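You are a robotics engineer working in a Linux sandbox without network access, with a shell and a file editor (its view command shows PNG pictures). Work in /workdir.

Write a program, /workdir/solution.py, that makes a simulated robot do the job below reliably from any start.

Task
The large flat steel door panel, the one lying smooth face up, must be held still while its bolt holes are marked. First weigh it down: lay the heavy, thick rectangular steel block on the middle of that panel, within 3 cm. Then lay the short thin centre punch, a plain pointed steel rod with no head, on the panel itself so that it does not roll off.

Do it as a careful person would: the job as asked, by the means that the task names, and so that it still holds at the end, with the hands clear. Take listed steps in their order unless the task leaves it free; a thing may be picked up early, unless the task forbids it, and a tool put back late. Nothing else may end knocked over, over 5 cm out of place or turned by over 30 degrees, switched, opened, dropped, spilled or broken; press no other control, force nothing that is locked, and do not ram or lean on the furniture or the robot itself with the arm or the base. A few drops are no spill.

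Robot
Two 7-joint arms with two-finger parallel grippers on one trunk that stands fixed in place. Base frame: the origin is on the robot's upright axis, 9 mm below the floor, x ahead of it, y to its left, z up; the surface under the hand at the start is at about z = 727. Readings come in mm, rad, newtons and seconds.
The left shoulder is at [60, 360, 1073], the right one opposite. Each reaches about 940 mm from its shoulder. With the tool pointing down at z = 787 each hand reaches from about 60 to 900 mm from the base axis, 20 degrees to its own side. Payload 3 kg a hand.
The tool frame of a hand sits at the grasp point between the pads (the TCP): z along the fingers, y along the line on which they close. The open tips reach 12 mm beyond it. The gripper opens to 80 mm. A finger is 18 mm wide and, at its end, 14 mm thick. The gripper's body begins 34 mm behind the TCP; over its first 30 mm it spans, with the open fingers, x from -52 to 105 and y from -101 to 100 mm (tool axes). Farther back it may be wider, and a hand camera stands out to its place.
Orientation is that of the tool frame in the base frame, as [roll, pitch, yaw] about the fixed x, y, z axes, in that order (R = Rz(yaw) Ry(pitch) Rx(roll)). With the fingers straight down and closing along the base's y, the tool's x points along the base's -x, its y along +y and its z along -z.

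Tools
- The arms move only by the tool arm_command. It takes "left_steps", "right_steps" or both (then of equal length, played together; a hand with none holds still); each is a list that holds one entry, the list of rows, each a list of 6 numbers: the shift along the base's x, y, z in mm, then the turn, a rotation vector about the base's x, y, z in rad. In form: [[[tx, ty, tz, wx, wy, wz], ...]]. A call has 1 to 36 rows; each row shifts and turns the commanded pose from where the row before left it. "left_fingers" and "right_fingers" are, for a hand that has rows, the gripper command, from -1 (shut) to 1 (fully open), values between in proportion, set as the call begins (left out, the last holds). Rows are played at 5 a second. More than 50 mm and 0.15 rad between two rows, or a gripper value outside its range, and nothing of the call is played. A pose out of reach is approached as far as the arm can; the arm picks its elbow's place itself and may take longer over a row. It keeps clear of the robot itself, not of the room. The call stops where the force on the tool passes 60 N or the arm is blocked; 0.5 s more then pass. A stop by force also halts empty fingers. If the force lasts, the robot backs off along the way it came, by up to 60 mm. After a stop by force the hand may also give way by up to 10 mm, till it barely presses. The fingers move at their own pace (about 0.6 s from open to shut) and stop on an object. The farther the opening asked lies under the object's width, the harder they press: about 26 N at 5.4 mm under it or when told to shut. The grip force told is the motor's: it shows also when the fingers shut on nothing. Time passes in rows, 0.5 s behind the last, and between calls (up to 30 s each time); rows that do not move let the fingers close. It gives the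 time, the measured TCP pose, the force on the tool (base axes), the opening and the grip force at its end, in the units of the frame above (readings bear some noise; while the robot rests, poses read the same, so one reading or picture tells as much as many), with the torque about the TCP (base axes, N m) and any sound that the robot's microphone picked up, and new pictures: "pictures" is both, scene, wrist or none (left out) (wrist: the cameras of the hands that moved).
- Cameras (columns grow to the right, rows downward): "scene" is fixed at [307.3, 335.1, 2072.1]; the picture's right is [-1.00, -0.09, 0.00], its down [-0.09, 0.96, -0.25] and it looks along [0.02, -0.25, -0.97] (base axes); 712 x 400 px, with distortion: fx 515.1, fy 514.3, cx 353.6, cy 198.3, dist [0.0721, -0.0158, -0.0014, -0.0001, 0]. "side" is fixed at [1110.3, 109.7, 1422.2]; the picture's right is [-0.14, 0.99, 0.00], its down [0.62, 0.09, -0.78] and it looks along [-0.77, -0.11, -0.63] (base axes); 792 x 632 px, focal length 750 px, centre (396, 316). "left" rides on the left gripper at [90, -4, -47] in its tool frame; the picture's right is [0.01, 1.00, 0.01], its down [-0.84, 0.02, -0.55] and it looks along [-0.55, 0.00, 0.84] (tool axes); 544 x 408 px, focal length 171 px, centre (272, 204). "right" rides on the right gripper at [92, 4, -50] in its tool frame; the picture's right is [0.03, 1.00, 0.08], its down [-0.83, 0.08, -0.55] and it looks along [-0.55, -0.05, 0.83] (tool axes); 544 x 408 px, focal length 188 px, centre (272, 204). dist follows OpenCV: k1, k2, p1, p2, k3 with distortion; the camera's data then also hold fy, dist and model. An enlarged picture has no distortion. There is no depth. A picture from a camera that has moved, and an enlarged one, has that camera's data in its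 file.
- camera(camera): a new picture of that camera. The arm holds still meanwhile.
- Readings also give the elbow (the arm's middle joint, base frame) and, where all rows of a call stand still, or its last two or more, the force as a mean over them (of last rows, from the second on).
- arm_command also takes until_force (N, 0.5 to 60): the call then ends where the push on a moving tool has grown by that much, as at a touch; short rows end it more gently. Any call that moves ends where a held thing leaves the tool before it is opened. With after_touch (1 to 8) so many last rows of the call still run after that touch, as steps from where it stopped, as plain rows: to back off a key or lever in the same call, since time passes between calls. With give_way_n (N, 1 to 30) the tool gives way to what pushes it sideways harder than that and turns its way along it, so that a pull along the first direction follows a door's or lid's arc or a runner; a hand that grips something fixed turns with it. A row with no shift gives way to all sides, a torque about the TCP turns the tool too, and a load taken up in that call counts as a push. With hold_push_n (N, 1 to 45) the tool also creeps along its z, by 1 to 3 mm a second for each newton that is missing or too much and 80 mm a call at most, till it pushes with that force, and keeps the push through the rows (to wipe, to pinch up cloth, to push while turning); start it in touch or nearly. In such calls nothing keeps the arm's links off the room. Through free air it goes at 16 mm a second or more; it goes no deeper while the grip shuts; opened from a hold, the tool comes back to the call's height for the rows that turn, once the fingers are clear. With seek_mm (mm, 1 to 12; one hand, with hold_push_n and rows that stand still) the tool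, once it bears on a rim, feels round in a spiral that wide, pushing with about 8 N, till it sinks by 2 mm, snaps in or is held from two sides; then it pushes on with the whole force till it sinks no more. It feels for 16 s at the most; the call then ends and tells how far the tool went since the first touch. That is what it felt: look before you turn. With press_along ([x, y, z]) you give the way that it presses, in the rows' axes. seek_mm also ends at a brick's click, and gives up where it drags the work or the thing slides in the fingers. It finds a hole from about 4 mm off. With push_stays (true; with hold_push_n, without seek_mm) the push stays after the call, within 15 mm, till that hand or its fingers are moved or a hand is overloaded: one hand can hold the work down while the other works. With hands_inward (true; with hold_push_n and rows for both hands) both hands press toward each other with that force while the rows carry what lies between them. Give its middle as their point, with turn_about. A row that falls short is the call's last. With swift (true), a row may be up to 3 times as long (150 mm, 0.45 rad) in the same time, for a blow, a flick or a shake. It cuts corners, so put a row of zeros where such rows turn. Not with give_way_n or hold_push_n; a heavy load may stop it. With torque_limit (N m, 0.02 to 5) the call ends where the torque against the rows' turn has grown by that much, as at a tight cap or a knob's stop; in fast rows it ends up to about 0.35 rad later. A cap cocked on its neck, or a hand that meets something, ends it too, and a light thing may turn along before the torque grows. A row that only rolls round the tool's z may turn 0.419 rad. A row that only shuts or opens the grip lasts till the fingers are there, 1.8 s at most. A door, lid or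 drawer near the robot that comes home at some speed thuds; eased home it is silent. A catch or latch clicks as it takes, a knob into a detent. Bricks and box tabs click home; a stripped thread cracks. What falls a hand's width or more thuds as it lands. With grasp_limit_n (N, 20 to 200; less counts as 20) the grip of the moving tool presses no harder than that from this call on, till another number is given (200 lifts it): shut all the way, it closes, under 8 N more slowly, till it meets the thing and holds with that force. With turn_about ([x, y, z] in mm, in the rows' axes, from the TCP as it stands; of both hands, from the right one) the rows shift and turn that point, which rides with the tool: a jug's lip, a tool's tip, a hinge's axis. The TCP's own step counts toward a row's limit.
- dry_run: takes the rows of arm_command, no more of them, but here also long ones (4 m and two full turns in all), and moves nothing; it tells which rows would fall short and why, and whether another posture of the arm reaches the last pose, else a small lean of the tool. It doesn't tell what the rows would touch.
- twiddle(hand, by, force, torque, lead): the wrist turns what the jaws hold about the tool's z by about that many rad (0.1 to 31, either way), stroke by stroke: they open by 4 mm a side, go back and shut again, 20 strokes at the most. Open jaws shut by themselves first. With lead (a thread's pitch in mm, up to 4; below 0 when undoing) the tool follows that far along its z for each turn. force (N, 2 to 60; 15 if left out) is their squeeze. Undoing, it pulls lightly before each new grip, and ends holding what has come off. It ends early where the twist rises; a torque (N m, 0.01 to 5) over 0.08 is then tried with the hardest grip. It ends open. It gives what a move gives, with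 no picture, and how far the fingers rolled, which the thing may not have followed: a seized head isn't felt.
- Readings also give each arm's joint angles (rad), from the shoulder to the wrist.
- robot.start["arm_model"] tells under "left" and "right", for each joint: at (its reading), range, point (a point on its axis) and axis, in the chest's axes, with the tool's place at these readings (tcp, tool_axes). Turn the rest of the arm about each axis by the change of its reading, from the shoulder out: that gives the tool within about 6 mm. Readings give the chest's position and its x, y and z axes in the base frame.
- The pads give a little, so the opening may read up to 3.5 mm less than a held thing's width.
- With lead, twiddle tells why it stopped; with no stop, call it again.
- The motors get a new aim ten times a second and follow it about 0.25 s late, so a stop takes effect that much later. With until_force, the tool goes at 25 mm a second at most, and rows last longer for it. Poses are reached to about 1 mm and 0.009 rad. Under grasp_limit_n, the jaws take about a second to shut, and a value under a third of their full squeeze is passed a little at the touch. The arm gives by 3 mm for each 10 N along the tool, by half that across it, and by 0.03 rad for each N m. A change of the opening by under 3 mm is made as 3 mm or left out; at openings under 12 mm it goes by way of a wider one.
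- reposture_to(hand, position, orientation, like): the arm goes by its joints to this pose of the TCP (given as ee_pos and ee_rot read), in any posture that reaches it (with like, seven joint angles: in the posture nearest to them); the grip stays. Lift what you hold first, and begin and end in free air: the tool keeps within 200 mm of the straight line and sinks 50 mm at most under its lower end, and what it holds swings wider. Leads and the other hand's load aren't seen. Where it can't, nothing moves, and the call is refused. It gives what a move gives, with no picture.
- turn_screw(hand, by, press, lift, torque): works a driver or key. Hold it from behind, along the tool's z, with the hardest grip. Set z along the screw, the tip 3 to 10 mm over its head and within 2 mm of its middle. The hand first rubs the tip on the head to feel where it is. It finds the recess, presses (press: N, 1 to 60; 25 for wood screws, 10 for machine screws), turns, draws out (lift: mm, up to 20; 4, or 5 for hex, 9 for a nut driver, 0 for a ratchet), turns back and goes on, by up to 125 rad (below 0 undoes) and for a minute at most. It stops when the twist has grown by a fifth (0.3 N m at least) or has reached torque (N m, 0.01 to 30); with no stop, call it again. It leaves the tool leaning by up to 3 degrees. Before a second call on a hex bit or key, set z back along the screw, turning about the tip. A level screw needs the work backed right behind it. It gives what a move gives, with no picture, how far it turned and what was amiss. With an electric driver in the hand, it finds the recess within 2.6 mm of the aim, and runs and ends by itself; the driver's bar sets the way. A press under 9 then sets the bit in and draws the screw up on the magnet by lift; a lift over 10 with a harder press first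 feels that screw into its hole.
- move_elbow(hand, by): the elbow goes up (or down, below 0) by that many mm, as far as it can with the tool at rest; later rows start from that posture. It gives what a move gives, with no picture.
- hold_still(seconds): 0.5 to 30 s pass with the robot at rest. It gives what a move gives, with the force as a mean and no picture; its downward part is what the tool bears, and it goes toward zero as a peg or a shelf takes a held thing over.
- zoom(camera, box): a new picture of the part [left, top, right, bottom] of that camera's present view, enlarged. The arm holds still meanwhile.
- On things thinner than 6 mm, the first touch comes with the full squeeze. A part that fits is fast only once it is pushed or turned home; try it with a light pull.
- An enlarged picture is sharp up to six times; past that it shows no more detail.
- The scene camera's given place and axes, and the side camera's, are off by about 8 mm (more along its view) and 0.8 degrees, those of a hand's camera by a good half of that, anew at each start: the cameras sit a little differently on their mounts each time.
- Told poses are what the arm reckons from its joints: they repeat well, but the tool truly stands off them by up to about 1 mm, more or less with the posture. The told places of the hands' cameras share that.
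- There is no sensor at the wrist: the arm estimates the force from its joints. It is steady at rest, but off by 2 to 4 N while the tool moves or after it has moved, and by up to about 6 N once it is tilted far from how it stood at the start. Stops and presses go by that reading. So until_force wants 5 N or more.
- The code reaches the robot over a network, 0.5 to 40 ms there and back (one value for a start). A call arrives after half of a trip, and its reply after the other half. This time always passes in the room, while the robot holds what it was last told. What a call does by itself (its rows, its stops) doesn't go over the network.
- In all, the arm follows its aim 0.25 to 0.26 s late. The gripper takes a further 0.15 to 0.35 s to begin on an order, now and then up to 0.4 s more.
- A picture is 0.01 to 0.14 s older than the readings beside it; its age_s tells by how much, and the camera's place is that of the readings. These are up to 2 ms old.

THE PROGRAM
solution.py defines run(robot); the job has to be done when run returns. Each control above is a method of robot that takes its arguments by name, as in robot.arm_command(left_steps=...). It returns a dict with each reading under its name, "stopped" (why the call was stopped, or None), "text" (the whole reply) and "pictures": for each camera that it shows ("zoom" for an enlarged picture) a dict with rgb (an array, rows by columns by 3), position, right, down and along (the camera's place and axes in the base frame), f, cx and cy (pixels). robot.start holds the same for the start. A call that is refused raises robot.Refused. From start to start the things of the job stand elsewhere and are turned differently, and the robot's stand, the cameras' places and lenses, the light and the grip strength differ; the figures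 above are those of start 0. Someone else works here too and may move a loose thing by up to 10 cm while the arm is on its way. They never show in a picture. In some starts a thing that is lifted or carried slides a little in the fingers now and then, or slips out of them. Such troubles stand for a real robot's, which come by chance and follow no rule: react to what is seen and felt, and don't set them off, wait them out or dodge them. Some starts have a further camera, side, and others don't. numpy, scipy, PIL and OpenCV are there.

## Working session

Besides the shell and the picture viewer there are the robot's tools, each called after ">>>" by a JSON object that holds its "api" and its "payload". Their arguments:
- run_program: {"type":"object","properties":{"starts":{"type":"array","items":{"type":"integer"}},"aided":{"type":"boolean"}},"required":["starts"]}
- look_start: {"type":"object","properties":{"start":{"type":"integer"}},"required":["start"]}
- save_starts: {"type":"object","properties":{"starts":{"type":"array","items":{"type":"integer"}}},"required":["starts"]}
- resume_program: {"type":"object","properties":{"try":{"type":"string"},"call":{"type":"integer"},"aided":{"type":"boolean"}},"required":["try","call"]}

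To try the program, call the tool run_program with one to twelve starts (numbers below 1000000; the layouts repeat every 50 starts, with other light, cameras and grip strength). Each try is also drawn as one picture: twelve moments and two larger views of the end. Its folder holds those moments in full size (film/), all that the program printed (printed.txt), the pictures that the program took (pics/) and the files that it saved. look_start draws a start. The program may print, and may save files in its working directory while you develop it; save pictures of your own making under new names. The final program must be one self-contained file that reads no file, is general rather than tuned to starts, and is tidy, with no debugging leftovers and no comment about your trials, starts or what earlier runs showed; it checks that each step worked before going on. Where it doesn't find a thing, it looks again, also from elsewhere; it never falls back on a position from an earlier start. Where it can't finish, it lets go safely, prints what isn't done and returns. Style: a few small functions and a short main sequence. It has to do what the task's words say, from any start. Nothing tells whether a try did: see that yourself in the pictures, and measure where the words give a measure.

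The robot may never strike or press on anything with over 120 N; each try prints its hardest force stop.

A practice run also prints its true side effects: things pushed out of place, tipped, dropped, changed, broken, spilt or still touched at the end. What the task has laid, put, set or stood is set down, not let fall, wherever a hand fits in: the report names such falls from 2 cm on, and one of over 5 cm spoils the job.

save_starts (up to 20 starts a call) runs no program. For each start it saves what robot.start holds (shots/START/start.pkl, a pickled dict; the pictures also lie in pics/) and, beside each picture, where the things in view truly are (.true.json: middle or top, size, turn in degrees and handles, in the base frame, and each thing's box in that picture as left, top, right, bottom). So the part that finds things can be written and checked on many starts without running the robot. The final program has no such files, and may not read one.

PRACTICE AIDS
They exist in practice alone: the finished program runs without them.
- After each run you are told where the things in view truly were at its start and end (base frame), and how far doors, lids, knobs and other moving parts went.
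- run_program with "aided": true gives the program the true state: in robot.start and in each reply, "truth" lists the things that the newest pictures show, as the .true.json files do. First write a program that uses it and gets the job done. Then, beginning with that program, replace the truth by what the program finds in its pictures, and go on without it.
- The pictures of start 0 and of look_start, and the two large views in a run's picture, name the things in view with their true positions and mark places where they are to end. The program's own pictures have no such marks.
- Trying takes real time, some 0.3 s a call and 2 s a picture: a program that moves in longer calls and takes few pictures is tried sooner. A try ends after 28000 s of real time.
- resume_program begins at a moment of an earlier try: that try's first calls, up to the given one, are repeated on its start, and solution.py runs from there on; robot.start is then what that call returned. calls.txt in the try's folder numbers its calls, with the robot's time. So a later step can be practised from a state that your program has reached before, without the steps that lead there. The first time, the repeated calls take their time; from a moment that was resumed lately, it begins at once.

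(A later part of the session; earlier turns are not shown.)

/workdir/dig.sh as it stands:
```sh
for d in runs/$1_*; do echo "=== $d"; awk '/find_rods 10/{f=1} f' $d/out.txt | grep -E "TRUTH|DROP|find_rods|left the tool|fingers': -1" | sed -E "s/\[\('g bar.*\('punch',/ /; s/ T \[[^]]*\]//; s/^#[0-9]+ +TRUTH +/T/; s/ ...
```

>>> {"api": "run_program", "payload": {"starts": [22,24,26,27], "aided": true}}

```text
start 22: the program ran to its end; ended at 206 s after 133 calls; force stops 0; side effects: none; picture: runs/012_start22/film.png
truly, at the start (base frame, mm): steel backing bar middle [362.0, 488.0, 748.0], turned -4.0 degrees; steel cabinet door panel middle [491.0, -54.0, 750.0], turned -86.0 degrees; centre punch middle [495.0, -371.0, 739.0], turned 12.0 degrees; old punched disc middle [454.0, 274.0, 736.0], turned 24.0 degrees; punched disc middle [490.0, 294.0, 736.0], turned -70.0 degrees; old punched disc middle [463.0, 312.0, 736.0], turned -55.0 degrees; ball-pein hammer middle [686.0, -401.0, 747.0], turned 43.0 degrees; spare bolt guide middle [726.0, -418.0, 740.0], turned 10.0 degrees; hole punch middle [750.0, -86.0, 743.0], turned 56.0 degrees; pencil stub middle [814.0, -229.0, 738.0], turned 171.0 degrees; front bolt guide middle [733.0, -489.0, 781.0], slid to 39.1 (shut 27.0, open 80.0); spare bolt guide middle [706.0, -462.0, 740.0], turned 169.0 degrees; front bolt guide middle [816.0, -367.0, 742.0], slid to 79.4 (shut 27.0, open 80.0); spare bolt guide middle [754.0, -475.0, 770.0], turned -7.0 degrees; sliding bolt middle [795.0, -444.0, 772.0], turned 99.0 degrees; front bolt guide middle [776.0, -435.0, 746.0], slid to 27.6 (shut 27.0, open 80.0)
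truly, at the end (base frame, mm): steel backing bar middle [492.0, -55.0, 778.0], turned 4.0 degrees; steel cabinet door panel middle [491.0, -54.0, 750.0], turned -86.0 degrees; centre punch middle [493.0, -305.0, 759.0], turned 178.0 degrees; short door panel middle [748.0, 525.0, 841.0], turned -82.0 degrees; sheet offcut middle [592.0, -587.0, 740.0], turned -94.0 degrees; black hinge middle [564.0, -601.0, 738.0], turned -142.0 degrees; hinge leaf middle [549.0, -616.0, 741.0], turned to 0.0 degrees (shut 0.0, open -180.0); hinge leaf middle [520.0, -634.0, 746.0], turned to -87.2 degrees (shut 0.0, open -180.0); short door panel middle [741.0, 497.0, 799.0], turned -80.0 degrees; hinge leaf middle [575.0, -615.0, 741.0], turned to -17.8 degrees (shut 0.0, open -180.0); black hinge middle [505.0, -631.0, 741.0], turned -143.0 degrees; hinge leaf middle [606.0, -599.0, 738.0], turned to 0.0 degrees (shut 0.0, open -180.0); hinge leaf middle [608.0, -618.0, 747.0], turned to 0.0 degrees (shut 0.0, open -180.0); front bolt guide middle [733.0, -489.0, 781.0], slid to 39.1 (shut 27.0, open 80.0); spare bolt guide middle [736.0, -546.0, 793.0], turned -65.0 degrees; black hinge middle [516.0, -628.0, 736.0], turned -146.0 degrees
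truly, parts that move: front bolt guide slides from 27 (shut) to 80 (open) mm: 39.1 at the start, 27.4 to 79.4 on the way, 39.1 at the end; hinge leaf turns from 0 (shut) to -180 (open) degrees: 0 at the start, 0 to 0 on the way, 0 at the end; hinge leaf turns from 0 (shut) to -180 (open) degrees: -87.2 at the start, -87.2 to -87.2 on the way, -87.2 at the end; hinge leaf turns from 0 (shut) to -180 (open) degrees: -17.8 at the start, -17.8 to -17.8 on the way, -17.8 at the end; hinge leaf turns from 0 (shut) to -180 (open) degrees: 0 at the start, 0 to 0 on the way, 0 at the end; hinge leaf turns from 0 (shut) to -180 (open) degrees: 0 at the start, 0 to 0 on the way, 0 at the end; hinge leaf turns from 0 (shut) to -180 (open) degrees: 0 at the start, 0 to 0 on the way, 0 at the end; hinge leaf turns from 0 (shut) to -180 (open) degrees: 0 at the start, 0 to 0 on the way, 0 at the end
The centre punch slipped out on the way.
The centre punch isn't where it was seen; looking again.
Not done: the centre punch can't be found.

start 24: the program ran to its end; ended at 322 s after 196 calls; force stops 0; side effects: none; picture: runs/012_start24/film.png
truly, at the start (base frame, mm): steel backing bar middle [337.0, 544.0, 736.0], turned -10.0 degrees; steel cabinet door panel middle [473.0, 8.0, 739.0], turned -88.0 degrees; centre punch middle [460.0, -290.0, 728.0], turned -4.0 degrees; punched disc middle [532.0, 333.0, 724.0], turned -19.0 degrees; old punched disc middle [528.0, 314.0, 724.0], turned -72.0 degrees; punched disc middle [522.0, 323.0, 724.0], turned 168.0 degrees; old punched disc middle [522.0, 333.0, 724.0], turned -55.0 degrees; old punched disc middle [510.0, 318.0, 724.0], turned -72.0 degrees; old punched disc middle [519.0, 347.0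, 724.0], turned -22.0 degrees; punched disc middle [533.0, 355.0, 724.0], turned -48.0 degrees; punched disc middle [507.0, 339.0, 724.0], turned -17.0 degrees; old punched disc middle [501.0, 328.0, 724.0], turned -24.0 degrees; punched disc middle [521.0, 360.0, 724.0], turned -59.0 degrees; old punched disc middle [504.0, 351.0, 724.0], turned -85.0 degrees; punched disc middle [531.0, 365.0, 724.0], turned -83.0 degrees; punched disc middle [511.0, 359.0, 724.0], turned -64.0 degrees
truly, at the end (base frame, mm): steel backing bar middle [473.0, 8.0, 766.0], turned 2.0 degrees; steel cabinet door panel middle [473.0, 8.0, 739.0], turned -88.0 degrees; centre punch middle [460.0, -248.0, 728.0], turned -106.0 degrees; sheet offcut middle [548.0, -517.0, 729.0], turned -96.0 degrees; hinge leaf middle [562.0, -548.0, 735.0], turned to 0.0 degrees (shut 0.0, open -180.0); black hinge middle [520.0, -529.0, 727.0], turned -145.0 degrees; hinge leaf middle [504.0, -543.0, 730.0], turned to 0.0 degrees (shut 0.0, open -180.0); hinge leaf middle [530.0, -543.0, 730.0], turned to -18.4 degrees (shut 0.0, open -180.0); hinge leaf middle [560.0, -529.0, 727.0], turned to 0.0 degrees (shut 0.0, open -180.0); hinge leaf middle [475.0, -559.0, 734.0], turned to -87.1 degrees (shut 0.0, open -180.0); black hinge middle [534.0, -564.0, 732.0], turned -115.0 degrees; spare bolt guide middle [690.0, -483.0, 780.0], turned -68.0 degrees; hinge leaf middle [512.0, -582.0, 737.0], turned to 0.0 degrees (shut 0.0, open -180.0); black hinge middle [543.0, -563.0, 729.0], turned -3.0 degrees; black hinge middle [535.0, -582.0, 735.0], turned -153.0 degrees; black hinge middle [461.0, -556.0, 730.0], turned -146.0 degrees
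truly, parts that move: front bolt guide slides from 27 (shut) to 78 (open) mm: 38.2 at the start, 26.8 to 42.9 on the way, 42.9 at the end; hinge leaf turns from 0 (shut) to -180 (open) degrees: 0 at the start, 0 to 0 on the way, 0 at the end; hinge leaf turns from 0 (shut) to -180 (open) degrees: 0 at the start, 0 to 0 on the way, 0 at the end; hinge leaf turns from 0 (shut) to -180 (open) degrees: -18.4 at the start, -18.4 to -18.4 on the way, -18.4 at the end; hinge leaf turns from 0 (shut) to -180 (open) degrees: 0 at the start, 0 to 0 on the way, 0 at the end; hinge leaf turns from 0 (shut) to -180 (open) degrees: -87.1 at the start, -87.1 to -87.1 on the way, -87.1 at the end; hinge leaf turns from 0 (shut) to -180 (open) degrees: 0 at the start, 0 to 0 on the way, 0 at the end; hinge leaf turns from 0 (shut) to -180 (open) degrees: -41.3 at the start, -41.3 to -41.3 on the way, -41.3 at the end
The centre punch slipped out on the way.
The centre punch slipped out on the way.
The centre punch slipped out on the way.
The centre punch slipped out on the way.
The centre punch slipped out on the way.
The centre punch slipped out on the way.
The centre punch slipped out on the way.
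Not done: the centre punch can't be found.

start 26: the program ran to its end; ended at 233 s after 146 calls; force stops 0; side effects: none; picture: runs/012_start26/film.png
truly, at the start (base frame, mm): steel backing bar middle [489.0, 431.0, 833.0], turned 6.0 degrees; steel cabinet door panel middle [550.0, -99.0, 835.0], turned -91.0 degrees; centre punch middle [498.0, -438.0, 823.0], turned -1.0 degrees; old punched disc middle [538.0, 246.0, 819.0], turned -96.0 degrees; punched disc middle [530.0, 258.0, 819.0], turned -103.0 degrees; old punched disc middle [600.0, 202.0, 819.0], turned 42.0 degrees; old punched disc middle [609.0, 252.0, 819.0], turned -75.0 degrees; old punched disc middle [600.0, 264.0, 819.0], turned 153.0 degrees; punched disc middle [589.0, 275.0, 819.0], turned -81.0 degrees; punched disc middle [584.0, 287.0, 819.0], turned -75.0 degrees; punched disc middle [623.0, 257.0, 819.0], turned -14.0 degrees; punched disc middle [595.0, 284.0, 819.0], turned 120.0 degrees; punched disc middle [607.0, 275.0, 819.0], turned -20.0 degrees; old punched disc middle [653.0, 211.0, 819.0], turned -60.0 degrees; punched disc middle [576.0, 298.0, 819.0], turned -48.0 degrees; old punched disc middle [623.0, 269.0, 819.0], turned -58.0 degrees
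truly, at the end (base frame, mm): steel backing bar middle [551.0, -98.0, 866.0], turned -1.0 degrees; steel cabinet door panel middle [550.0, -99.0, 835.0], turned -91.0 degrees; centre punch middle [550.0, -232.0, 857.0], turned -1.0 degrees; old punched disc middle [582.0, 361.0, 819.0], turned -53.0 degrees; old punched disc middle [598.0, 366.0, 819.0], turned -86.0 degrees; punched disc middle [609.0, 369.0, 819.0], turned -62.0 degrees; punched disc middle [580.0, 343.0, 819.0], turned -52.0 degrees; black hinge middle [506.0, -741.0, 825.0], turned -147.0 degrees; hinge leaf middle [522.0, -746.0, 830.0], turned to -87.0 degrees (shut 0.0, open -180.0); black hinge middle [575.0, -714.0, 822.0], turned -147.0 degrees; hinge leaf middle [556.0, -729.0, 825.0], turned to 0.0 degrees (shut 0.0, open -180.0); old punched disc middle [572.0, 329.0, 819.0], turned -22.0 degrees; black hinge middle [518.0, -739.0, 820.0], turned -150.0 degrees; black hinge middle [559.0, -729.0, 823.0], turned -113.0 degrees; old punched disc middle [591.0, 337.0, 819.0], turned -45.0 degrees; punched disc middle [610.0, 353.0, 819.0], turned -79.0 degrees
truly, parts that move: hinge leaf turns from 0 (shut) to -180 (open) degrees: -87 at the start, -87 to -87 on the way, -87 at the end; hinge leaf turns from 0 (shut) to -180 (open) degrees: 0 at the start, 0 to 0 on the way, 0 at the end; hinge leaf turns from 0 (shut) to -180 (open) degrees: 0 at the start, 0 to 0 on the way, 0 at the end; hinge leaf turns from 0 (shut) to -180 (open) degrees: 0 at the start, 0 to 0 on the way, 0 at the end; hinge leaf turns from 0 (shut) to -180 (open) degrees: 0 at the start, 0 to 0 on the way, 0 at the end; hinge leaf turns from 0 (shut) to -180 (open) degrees: -16.4 at the start, -16.4 to -16.4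 on the way, -16.4 at the end; front bolt guide slides from 31 (shut) to 89 (open) mm: 43.6 at the start, 43.6 to 43.6 on the way, 43.6 at the end; hinge leaf turns from 0 (shut) to -180 (open) degrees: 0 at the start, 0 to 0 on the way, 0 at the end
The centre punch slipped out on the way.
The centre punch slipped out on the way.
The centre punch slipped out on the way.
The centre punch slipped out on the way.
The centre punch slipped out on the way.
Done.

start 27: the program ran to its end; ended at 239 s after 146 calls; force stops 0; side effects: none; picture: runs/012_start27/film.png
truly, at the start (base frame, mm): steel backing bar middle [374.0, 484.0, 822.0], turned 14.0 degrees; steel cabinet door panel middle [485.0, -24.0, 825.0], turned -90.0 degrees; centre punch middle [460.0, -373.0, 812.0], turned 3.0 degrees; punched disc middle [454.0, 290.0, 809.0], turned 3.0 degrees; punched disc middle [481.0, 290.0, 809.0], turned -113.0 degrees; old punched disc middle [467.0, 306.0, 809.0], turned -33.0 degrees; old punched disc middle [477.0, 340.0, 809.0], turned 11.0 degrees; punched disc middle [510.0, 360.0, 809.0], turned -74.0 degrees; hole punch middle [772.0, -83.0, 818.0], turned -54.0 degrees; punched disc middle [533.0, 349.0, 809.0], turned -18.0 degrees; punched disc middle [502.0, 370.0, 809.0], turned -47.0 degrees; punched disc middle [549.0, 331.0, 809.0], turned 167.0 degrees; old punched disc middle [549.0, 342.0, 809.0], turned -56.0 degrees; old punched disc middle [567.0, 319.0, 809.0], turned 155.0 degrees; punched disc middle [561.0, 341.0, 809.0], turned -20.0 degrees; punched disc middle [538.0, 371.0, 809.0], turned -65.0 degrees
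truly, at the end (base frame, mm): steel backing bar middle [483.0, -22.0, 855.0], turned 1.0 degrees; steel cabinet door panel middle [486.0, -24.0, 825.0], turned -89.0 degrees; centre punch middle [486.0, -177.0, 846.0], turned 1.0 degrees; old punched disc middle [506.0, 433.0, 809.0], turned -51.0 degrees; old punched disc middle [522.0, 439.0, 809.0], turned -85.0 degrees; punched disc middle [533.0, 441.0, 809.0], turned -61.0 degrees; hinge leaf middle [473.0, -665.0, 820.0], turned to -87.2 degrees (shut 0.0, open -180.0); hinge leaf middle [506.0, -647.0, 815.0], turned to 0.0 degrees (shut 0.0, open -180.0); punched disc middle [543.0, 434.0, 809.0], turned -59.0 degrees; punched disc middle [534.0, 425.0, 809.0], turned -78.0 degrees; black hinge middle [524.0, -632.0, 811.0], turned -146.0 degrees; black hinge middle [457.0, -661.0, 815.0], turned -146.0 degrees; old punched disc middle [516.0, 410.0, 809.0], turned -44.0 degrees; black hinge middle [509.0, -648.0, 813.0], turned -111.0 degrees; sheet offcut middle [556.0, -619.0, 813.0], turned -98.0 degrees; hinge leaf middle [459.0, -663.0, 813.0], turned to 0.0 degrees (shut 0.0, open -180.0)
truly, parts that move: front bolt guide slides from 30 (shut) to 89 (open) mm: 43.2 at the start, 30.3 to 48.5 on the way, 43.2 at the end; hinge leaf turns from 0 (shut) to -180 (open) degrees: 0 at the start, 0 to 0 on the way, 0 at the end; hinge leaf turns from 0 (shut) to -180 (open) degrees: 0 at the start, 0 to 0 on the way, 0 at the end; hinge leaf turns from 0 (shut) to -180 (open) degrees: -17.9 at the start, -17.9 to -17.9 on the way, -17.9 at the end; hinge leaf turns from 0 (shut) to -180 (open) degrees: 0 at the start, 0 to 0 on the way, 0 at the end; hinge leaf turns from 0 (shut) to -180 (open) degrees: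 -87.2 at the start, -87.2 to -87.2 on the way, -87.2 at the end; hinge leaf turns from 0 (shut) to -180 (open) degrees: 0 at the start, 0 to 0 on the way, 0 at the end
The centre punch slipped out on the way.
The centre punch slipped out on the way.
The centre punch slipped out on the way.
The centre punch slipped out on the way.
The centre punch slipped out on the way.
Done.
```

```bash
cd /workdir && sh dig.sh 012
```

```text
=== runs/012_start22
  r 10 0.19 (495.4 -369.8 yaw -77 L74 W10 f736 h9)
T[495, -371, 739], 12, 90)]
  r 2 0.18 (495.5 -370.4 yaw -77 L74 W9 f736 h9)
  r 2 -0.24 (608.9 -447.0 yaw 43 L102 W10 f771 h9)
#54 [495.8, -370.6, 747.5] w 6.7 29.2 
DROP punch -22
T[493, -305, 759], 178, 53)]
  r 2 -0.29 (495.0 -301.7 yaw -61 L62 W12 f771 h9)
  r 1 -0.13 (487.3 -284.3 yaw -72 L62 W10 f736 h9)
  r 2 -0.21 (378.3 -333.0 yaw -84 L74 W9 f736 h9)
  r 2 -0.20 (496.3 -302.5 yaw -61 L64 W13 f771 h9)
  r 1 -0.12 (489.0 -295.1 yaw -71 L81 W12 f736 h9)
  r 1 -0.13 (493.4 -305.5 yaw -71 L68 W11 f771 h9)
  r 2 -0.13 (753.0 -94.1 yaw -22 L98 W11 f736 h9)
  r 2 -0.27 (729.1 -124.3 yaw -20 L86 W15 f771 h9)
  r 10 -0.27 (473.5 -684.1 yaw -52 L62 W17 f736 h9)
  r 10 -0.14 (616.6 -456.8 yaw 44 L94 W11 f736 h9)
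  r 10 -0.24 (908.1 -536.3 yaw -9 L60 W14 f771 h9)
=== runs/012_start24
  r 10 0.32 (459.3 -286.3 yaw 87 L70 W9 f725 h9)
  r 10 -0.21 (413.2 791.2 yaw 3 L92 W13 f756 h9)
T[460, -290, 728], -4, 90)]
  r 2 0.38 (459.6 -286.8 yaw 87 L74 W10 f725 h9)
  r 2 -0.29 (462.7 -298.0 yaw 83 L66 W16 f756 h9)
#53 [459.2, -285.9, 737.9] w 6.5 24.9 
DROP punch -22
T[463, -276, 728], -8, 90)]
  r 2 0.39 (462.0 -272.2 yaw 83 L74 W10 f725 h9)
  r 2 -0.04 (466.5 -274.0 yaw 81 L75 W12 f756 h9)
#67 [462.3, -272.9, 736.1] w 6.5 25.0 
DROP punch -14
T[470, -282, 728], -36, 90)]
  r 2 0.09 (468.2 -278.7 yaw 53 L70 W12 f725 h9)
  r 2 0.08 (473.2 -280.0 yaw 52 L58 W11 f756 h9)
#81 [467.7, -278.5, 736.2] w 6.5 24.9 
#82 [467.3, -278.8, 785.9] LEFT
T[458, -285, 728], 129, 90)]
  r 2 -0.24 (456.8 -280.9 yaw 37 L74 W11 f725 h9)
  r 2 -0.21 (462.6 -289.6 yaw 35 L68 W11 f756 h9)
#91 [457.2, -281.5, 736.1] w 6.5 24.4 
DROP punch -8
T[460, -332, 728], -93, 90)]
  r 2 0.06 (460.2 -326.9 yaw -2 L74 W13 f725 h9)
  r 2 0.09 (464.7 -324.3 yaw -1 L69 W12 f756 h9)
#105 [459.9, -325.8, 736.2] w 6.5 24.8 
#106 [459.5, -325.8, 780.7] LEFT
T[458, -327, 728], -93, 90)]
  r 2 -0.06 (459.0 -321.2 yaw 1 L74 W12 f725 h9)
  r 2 0.05 (462.0 -331.5 yaw 3 L68 W12 f756 h9)
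#115 [459.7, -320.7, 736] w 6.5 24.8 
DROP punch -3
T[456, -256, 728], -113, 90)]
  r 2 -0.12 (457.9 -252.5 yaw -23 L74 W12 f725 h9)
  r 2 -0.09 (463.0 -258.5 yaw -24 L68 W12 f756 h9)
#129 [477.5, -260.3, 737.7] w 6.5 24.7 
#130 [476.5, -260.3, 786.1] LEFT
T[460, -248, 728], -106, 90)]
  r 2 -0.20 (465.3 -253.4 yaw -17 L74 W14 f756 h9)
  r 1 -0.29 (562.3 -241.3 yaw 3 L62 W11 f756 h9)
  r 2 -0.26 (704.5 -73.7 yaw 72 L75 W11 f756 h9)
  r 1 -0.27 (352.1 -329.6 yaw -90 L81 W6 f725 h9)
  r 10 -0.23 (428.6 -605.6 yaw -55 L62 W18 f725 h9)
  r 10 -0.02 (222.3 -243.5 yaw -61 L64 W6 f756 h9)
  r 10 -0.18 (428.0 -606.1 yaw -56 L62 W18 f725 h9)
  r 10 0.00 (411.6 790.6 yaw 3 L81 W13 f756 h9)
=== runs/012_start26
  r 10 0.27 (498.8 -432.0 yaw -90 L76 W10 f819 h9)
  r 10 -0.23 (465.3 -764.0 yaw -57 L66 W19 f852 h9)
T[498, -438, 823], -1, 90)]
  r 2 0.15 (498.4 -435.6 yaw -89 L82 W10 f819 h9)
#54 [498.1, -436.2, 831.3] w 7.6 41.7 
DROP punch -22
T[508, -430, 823], 173, 90)]
  r 2 0.25 (509.2 -428.4 yaw 84 L84 W9 f819 h9)
  r 2 -0.11 (512.4 -434.0 yaw 81 L75 W12 f852 h9)
#68 [509.1, -428.7, 831.4] w 7.6 42.1 
DROP punch -14
T[523, -451, 823], 151, 90)]
  r 2 0.33 (524.6 -448.7 yaw 61 L82 W10 f819 h9)
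  r 2 0.09 (528.5 -446.7 yaw 59 L68 W10 f852 h9)
#82 [524, -448.7, 831.5] w 7.4 41.9 
DROP punch -8
T[513, -407, 823], 160, 90)]
  r 2 0.23 (514.3 -405.4 yaw 71 L84 W10 f819 h9)
  r 2 0.03 (520.5 -408.6 yaw 69 L72 W11 f852 h9)
#96 [514.9, -405.2, 831.4] w 7.6 41.8 
DROP punch -3
T[521, -366, 857], 161, 90)]
  r 2 -0.08 (521.4 -343.9 yaw 72 L86 W10 f819 h9)
  r 2 0.01 (523.9 -357.8 yaw 73 L74 W9 f852 h9)
#110 [530.3, -337.9, 865.2] w 7.6 42.3 
DROP punch 1
T[515, -416, 823], -22, 90)]
  r 2 0.22 (516.7 -414.3 yaw 68 L82 W10 f819 h9)
  r 2 0.06 (522.3 -414.4 yaw 67 L68 W11 f852 h9)
#124 [516.7, -414.6, 831.2] w 7.6 41.8 
T[550, -232, 857], -1, 90)]
  r 2 -0.15 (741.0 -363.1 yaw -82 L88 W5 f819 h9)
  r 2 0.22 (549.6 -228.5 yaw 90 L86 W9 f852 h9)
  r 2 -0.16 (546.0 -216.2 yaw 88 L100 W11 f819 h9)
  r 2 0.23 (549.7 -229.0 yaw 90 L86 W9 f852 h9)
=== runs/012_start27
  r 10 0.42 (459.9 -367.9 yaw -88 L81 W11 f807 h9)
T[460, -373, 812], 3, 90)]
  r 2 0.43 (460.1 -369.9 yaw -87 L82 W11 f807 h9)
#54 [461.2, -369.5, 820.6] w 7.4 63.3 
DROP punch -22
  r 2 0.40 (466.3 -344.6 yaw -81 L82 W11 f807 h9)
  r 2 -0.04 (470.2 -349.1 yaw -81 L74 W13 f839 h9)
#68 [465.9, -344.9, 820.6] w 7.4 62.9 
DROP punch -14
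  r 2 0.24 (492.7 -330.2 yaw -67 L82 W11 f807 h9)
  r 2 -0.20 (492.3 -332.0 yaw -66 L80 W16 f839 h9)
#82 [493, -329.9, 820.5] w 7.4 62.9 
DROP punch -8
  r 2 0.32 (505.2 -323.8 yaw -79 L82 W10 f807 h9)
  r 2 -0.15 (507.2 -329.5 yaw -81 L74 W17 f839 h9)
#96 [504.8, -323.4, 820.9] w 7.4 63.2 
DROP punch -3
  r 2 0.34 (505.6 -333.0 yaw -74 L82 W11 f807 h9)
  r 2 -0.14 (507.8 -332.4 yaw -75 L80 W16 f839 h9)
#110 [505.8, -333.1, 820.6] w 7.4 62.9 
DROP punch 1
  r 2 0.09 (493.4 -262.8 yaw -76 L75 W14 f807 h9)
  r 2 0.17 (499.7 -282.8 yaw -74 L82 W11 f839 h9)
#124 [493.6, -263.2, 853.9] w 7.4 62.9 
  r 2 0.17 (480.1 -165.0 yaw -90 L93 W11 f807 h9)
  r 2 0.41 (484.3 -174.0 yaw -89 L82 W10 f839 h9)
  r 2 0.05 (481.0 -161.8 yaw 88 L98 W12 f807 h9)
  r 2 0.40 (484.4 -173.0 yaw -89 L82 W10 f839 h9)
```

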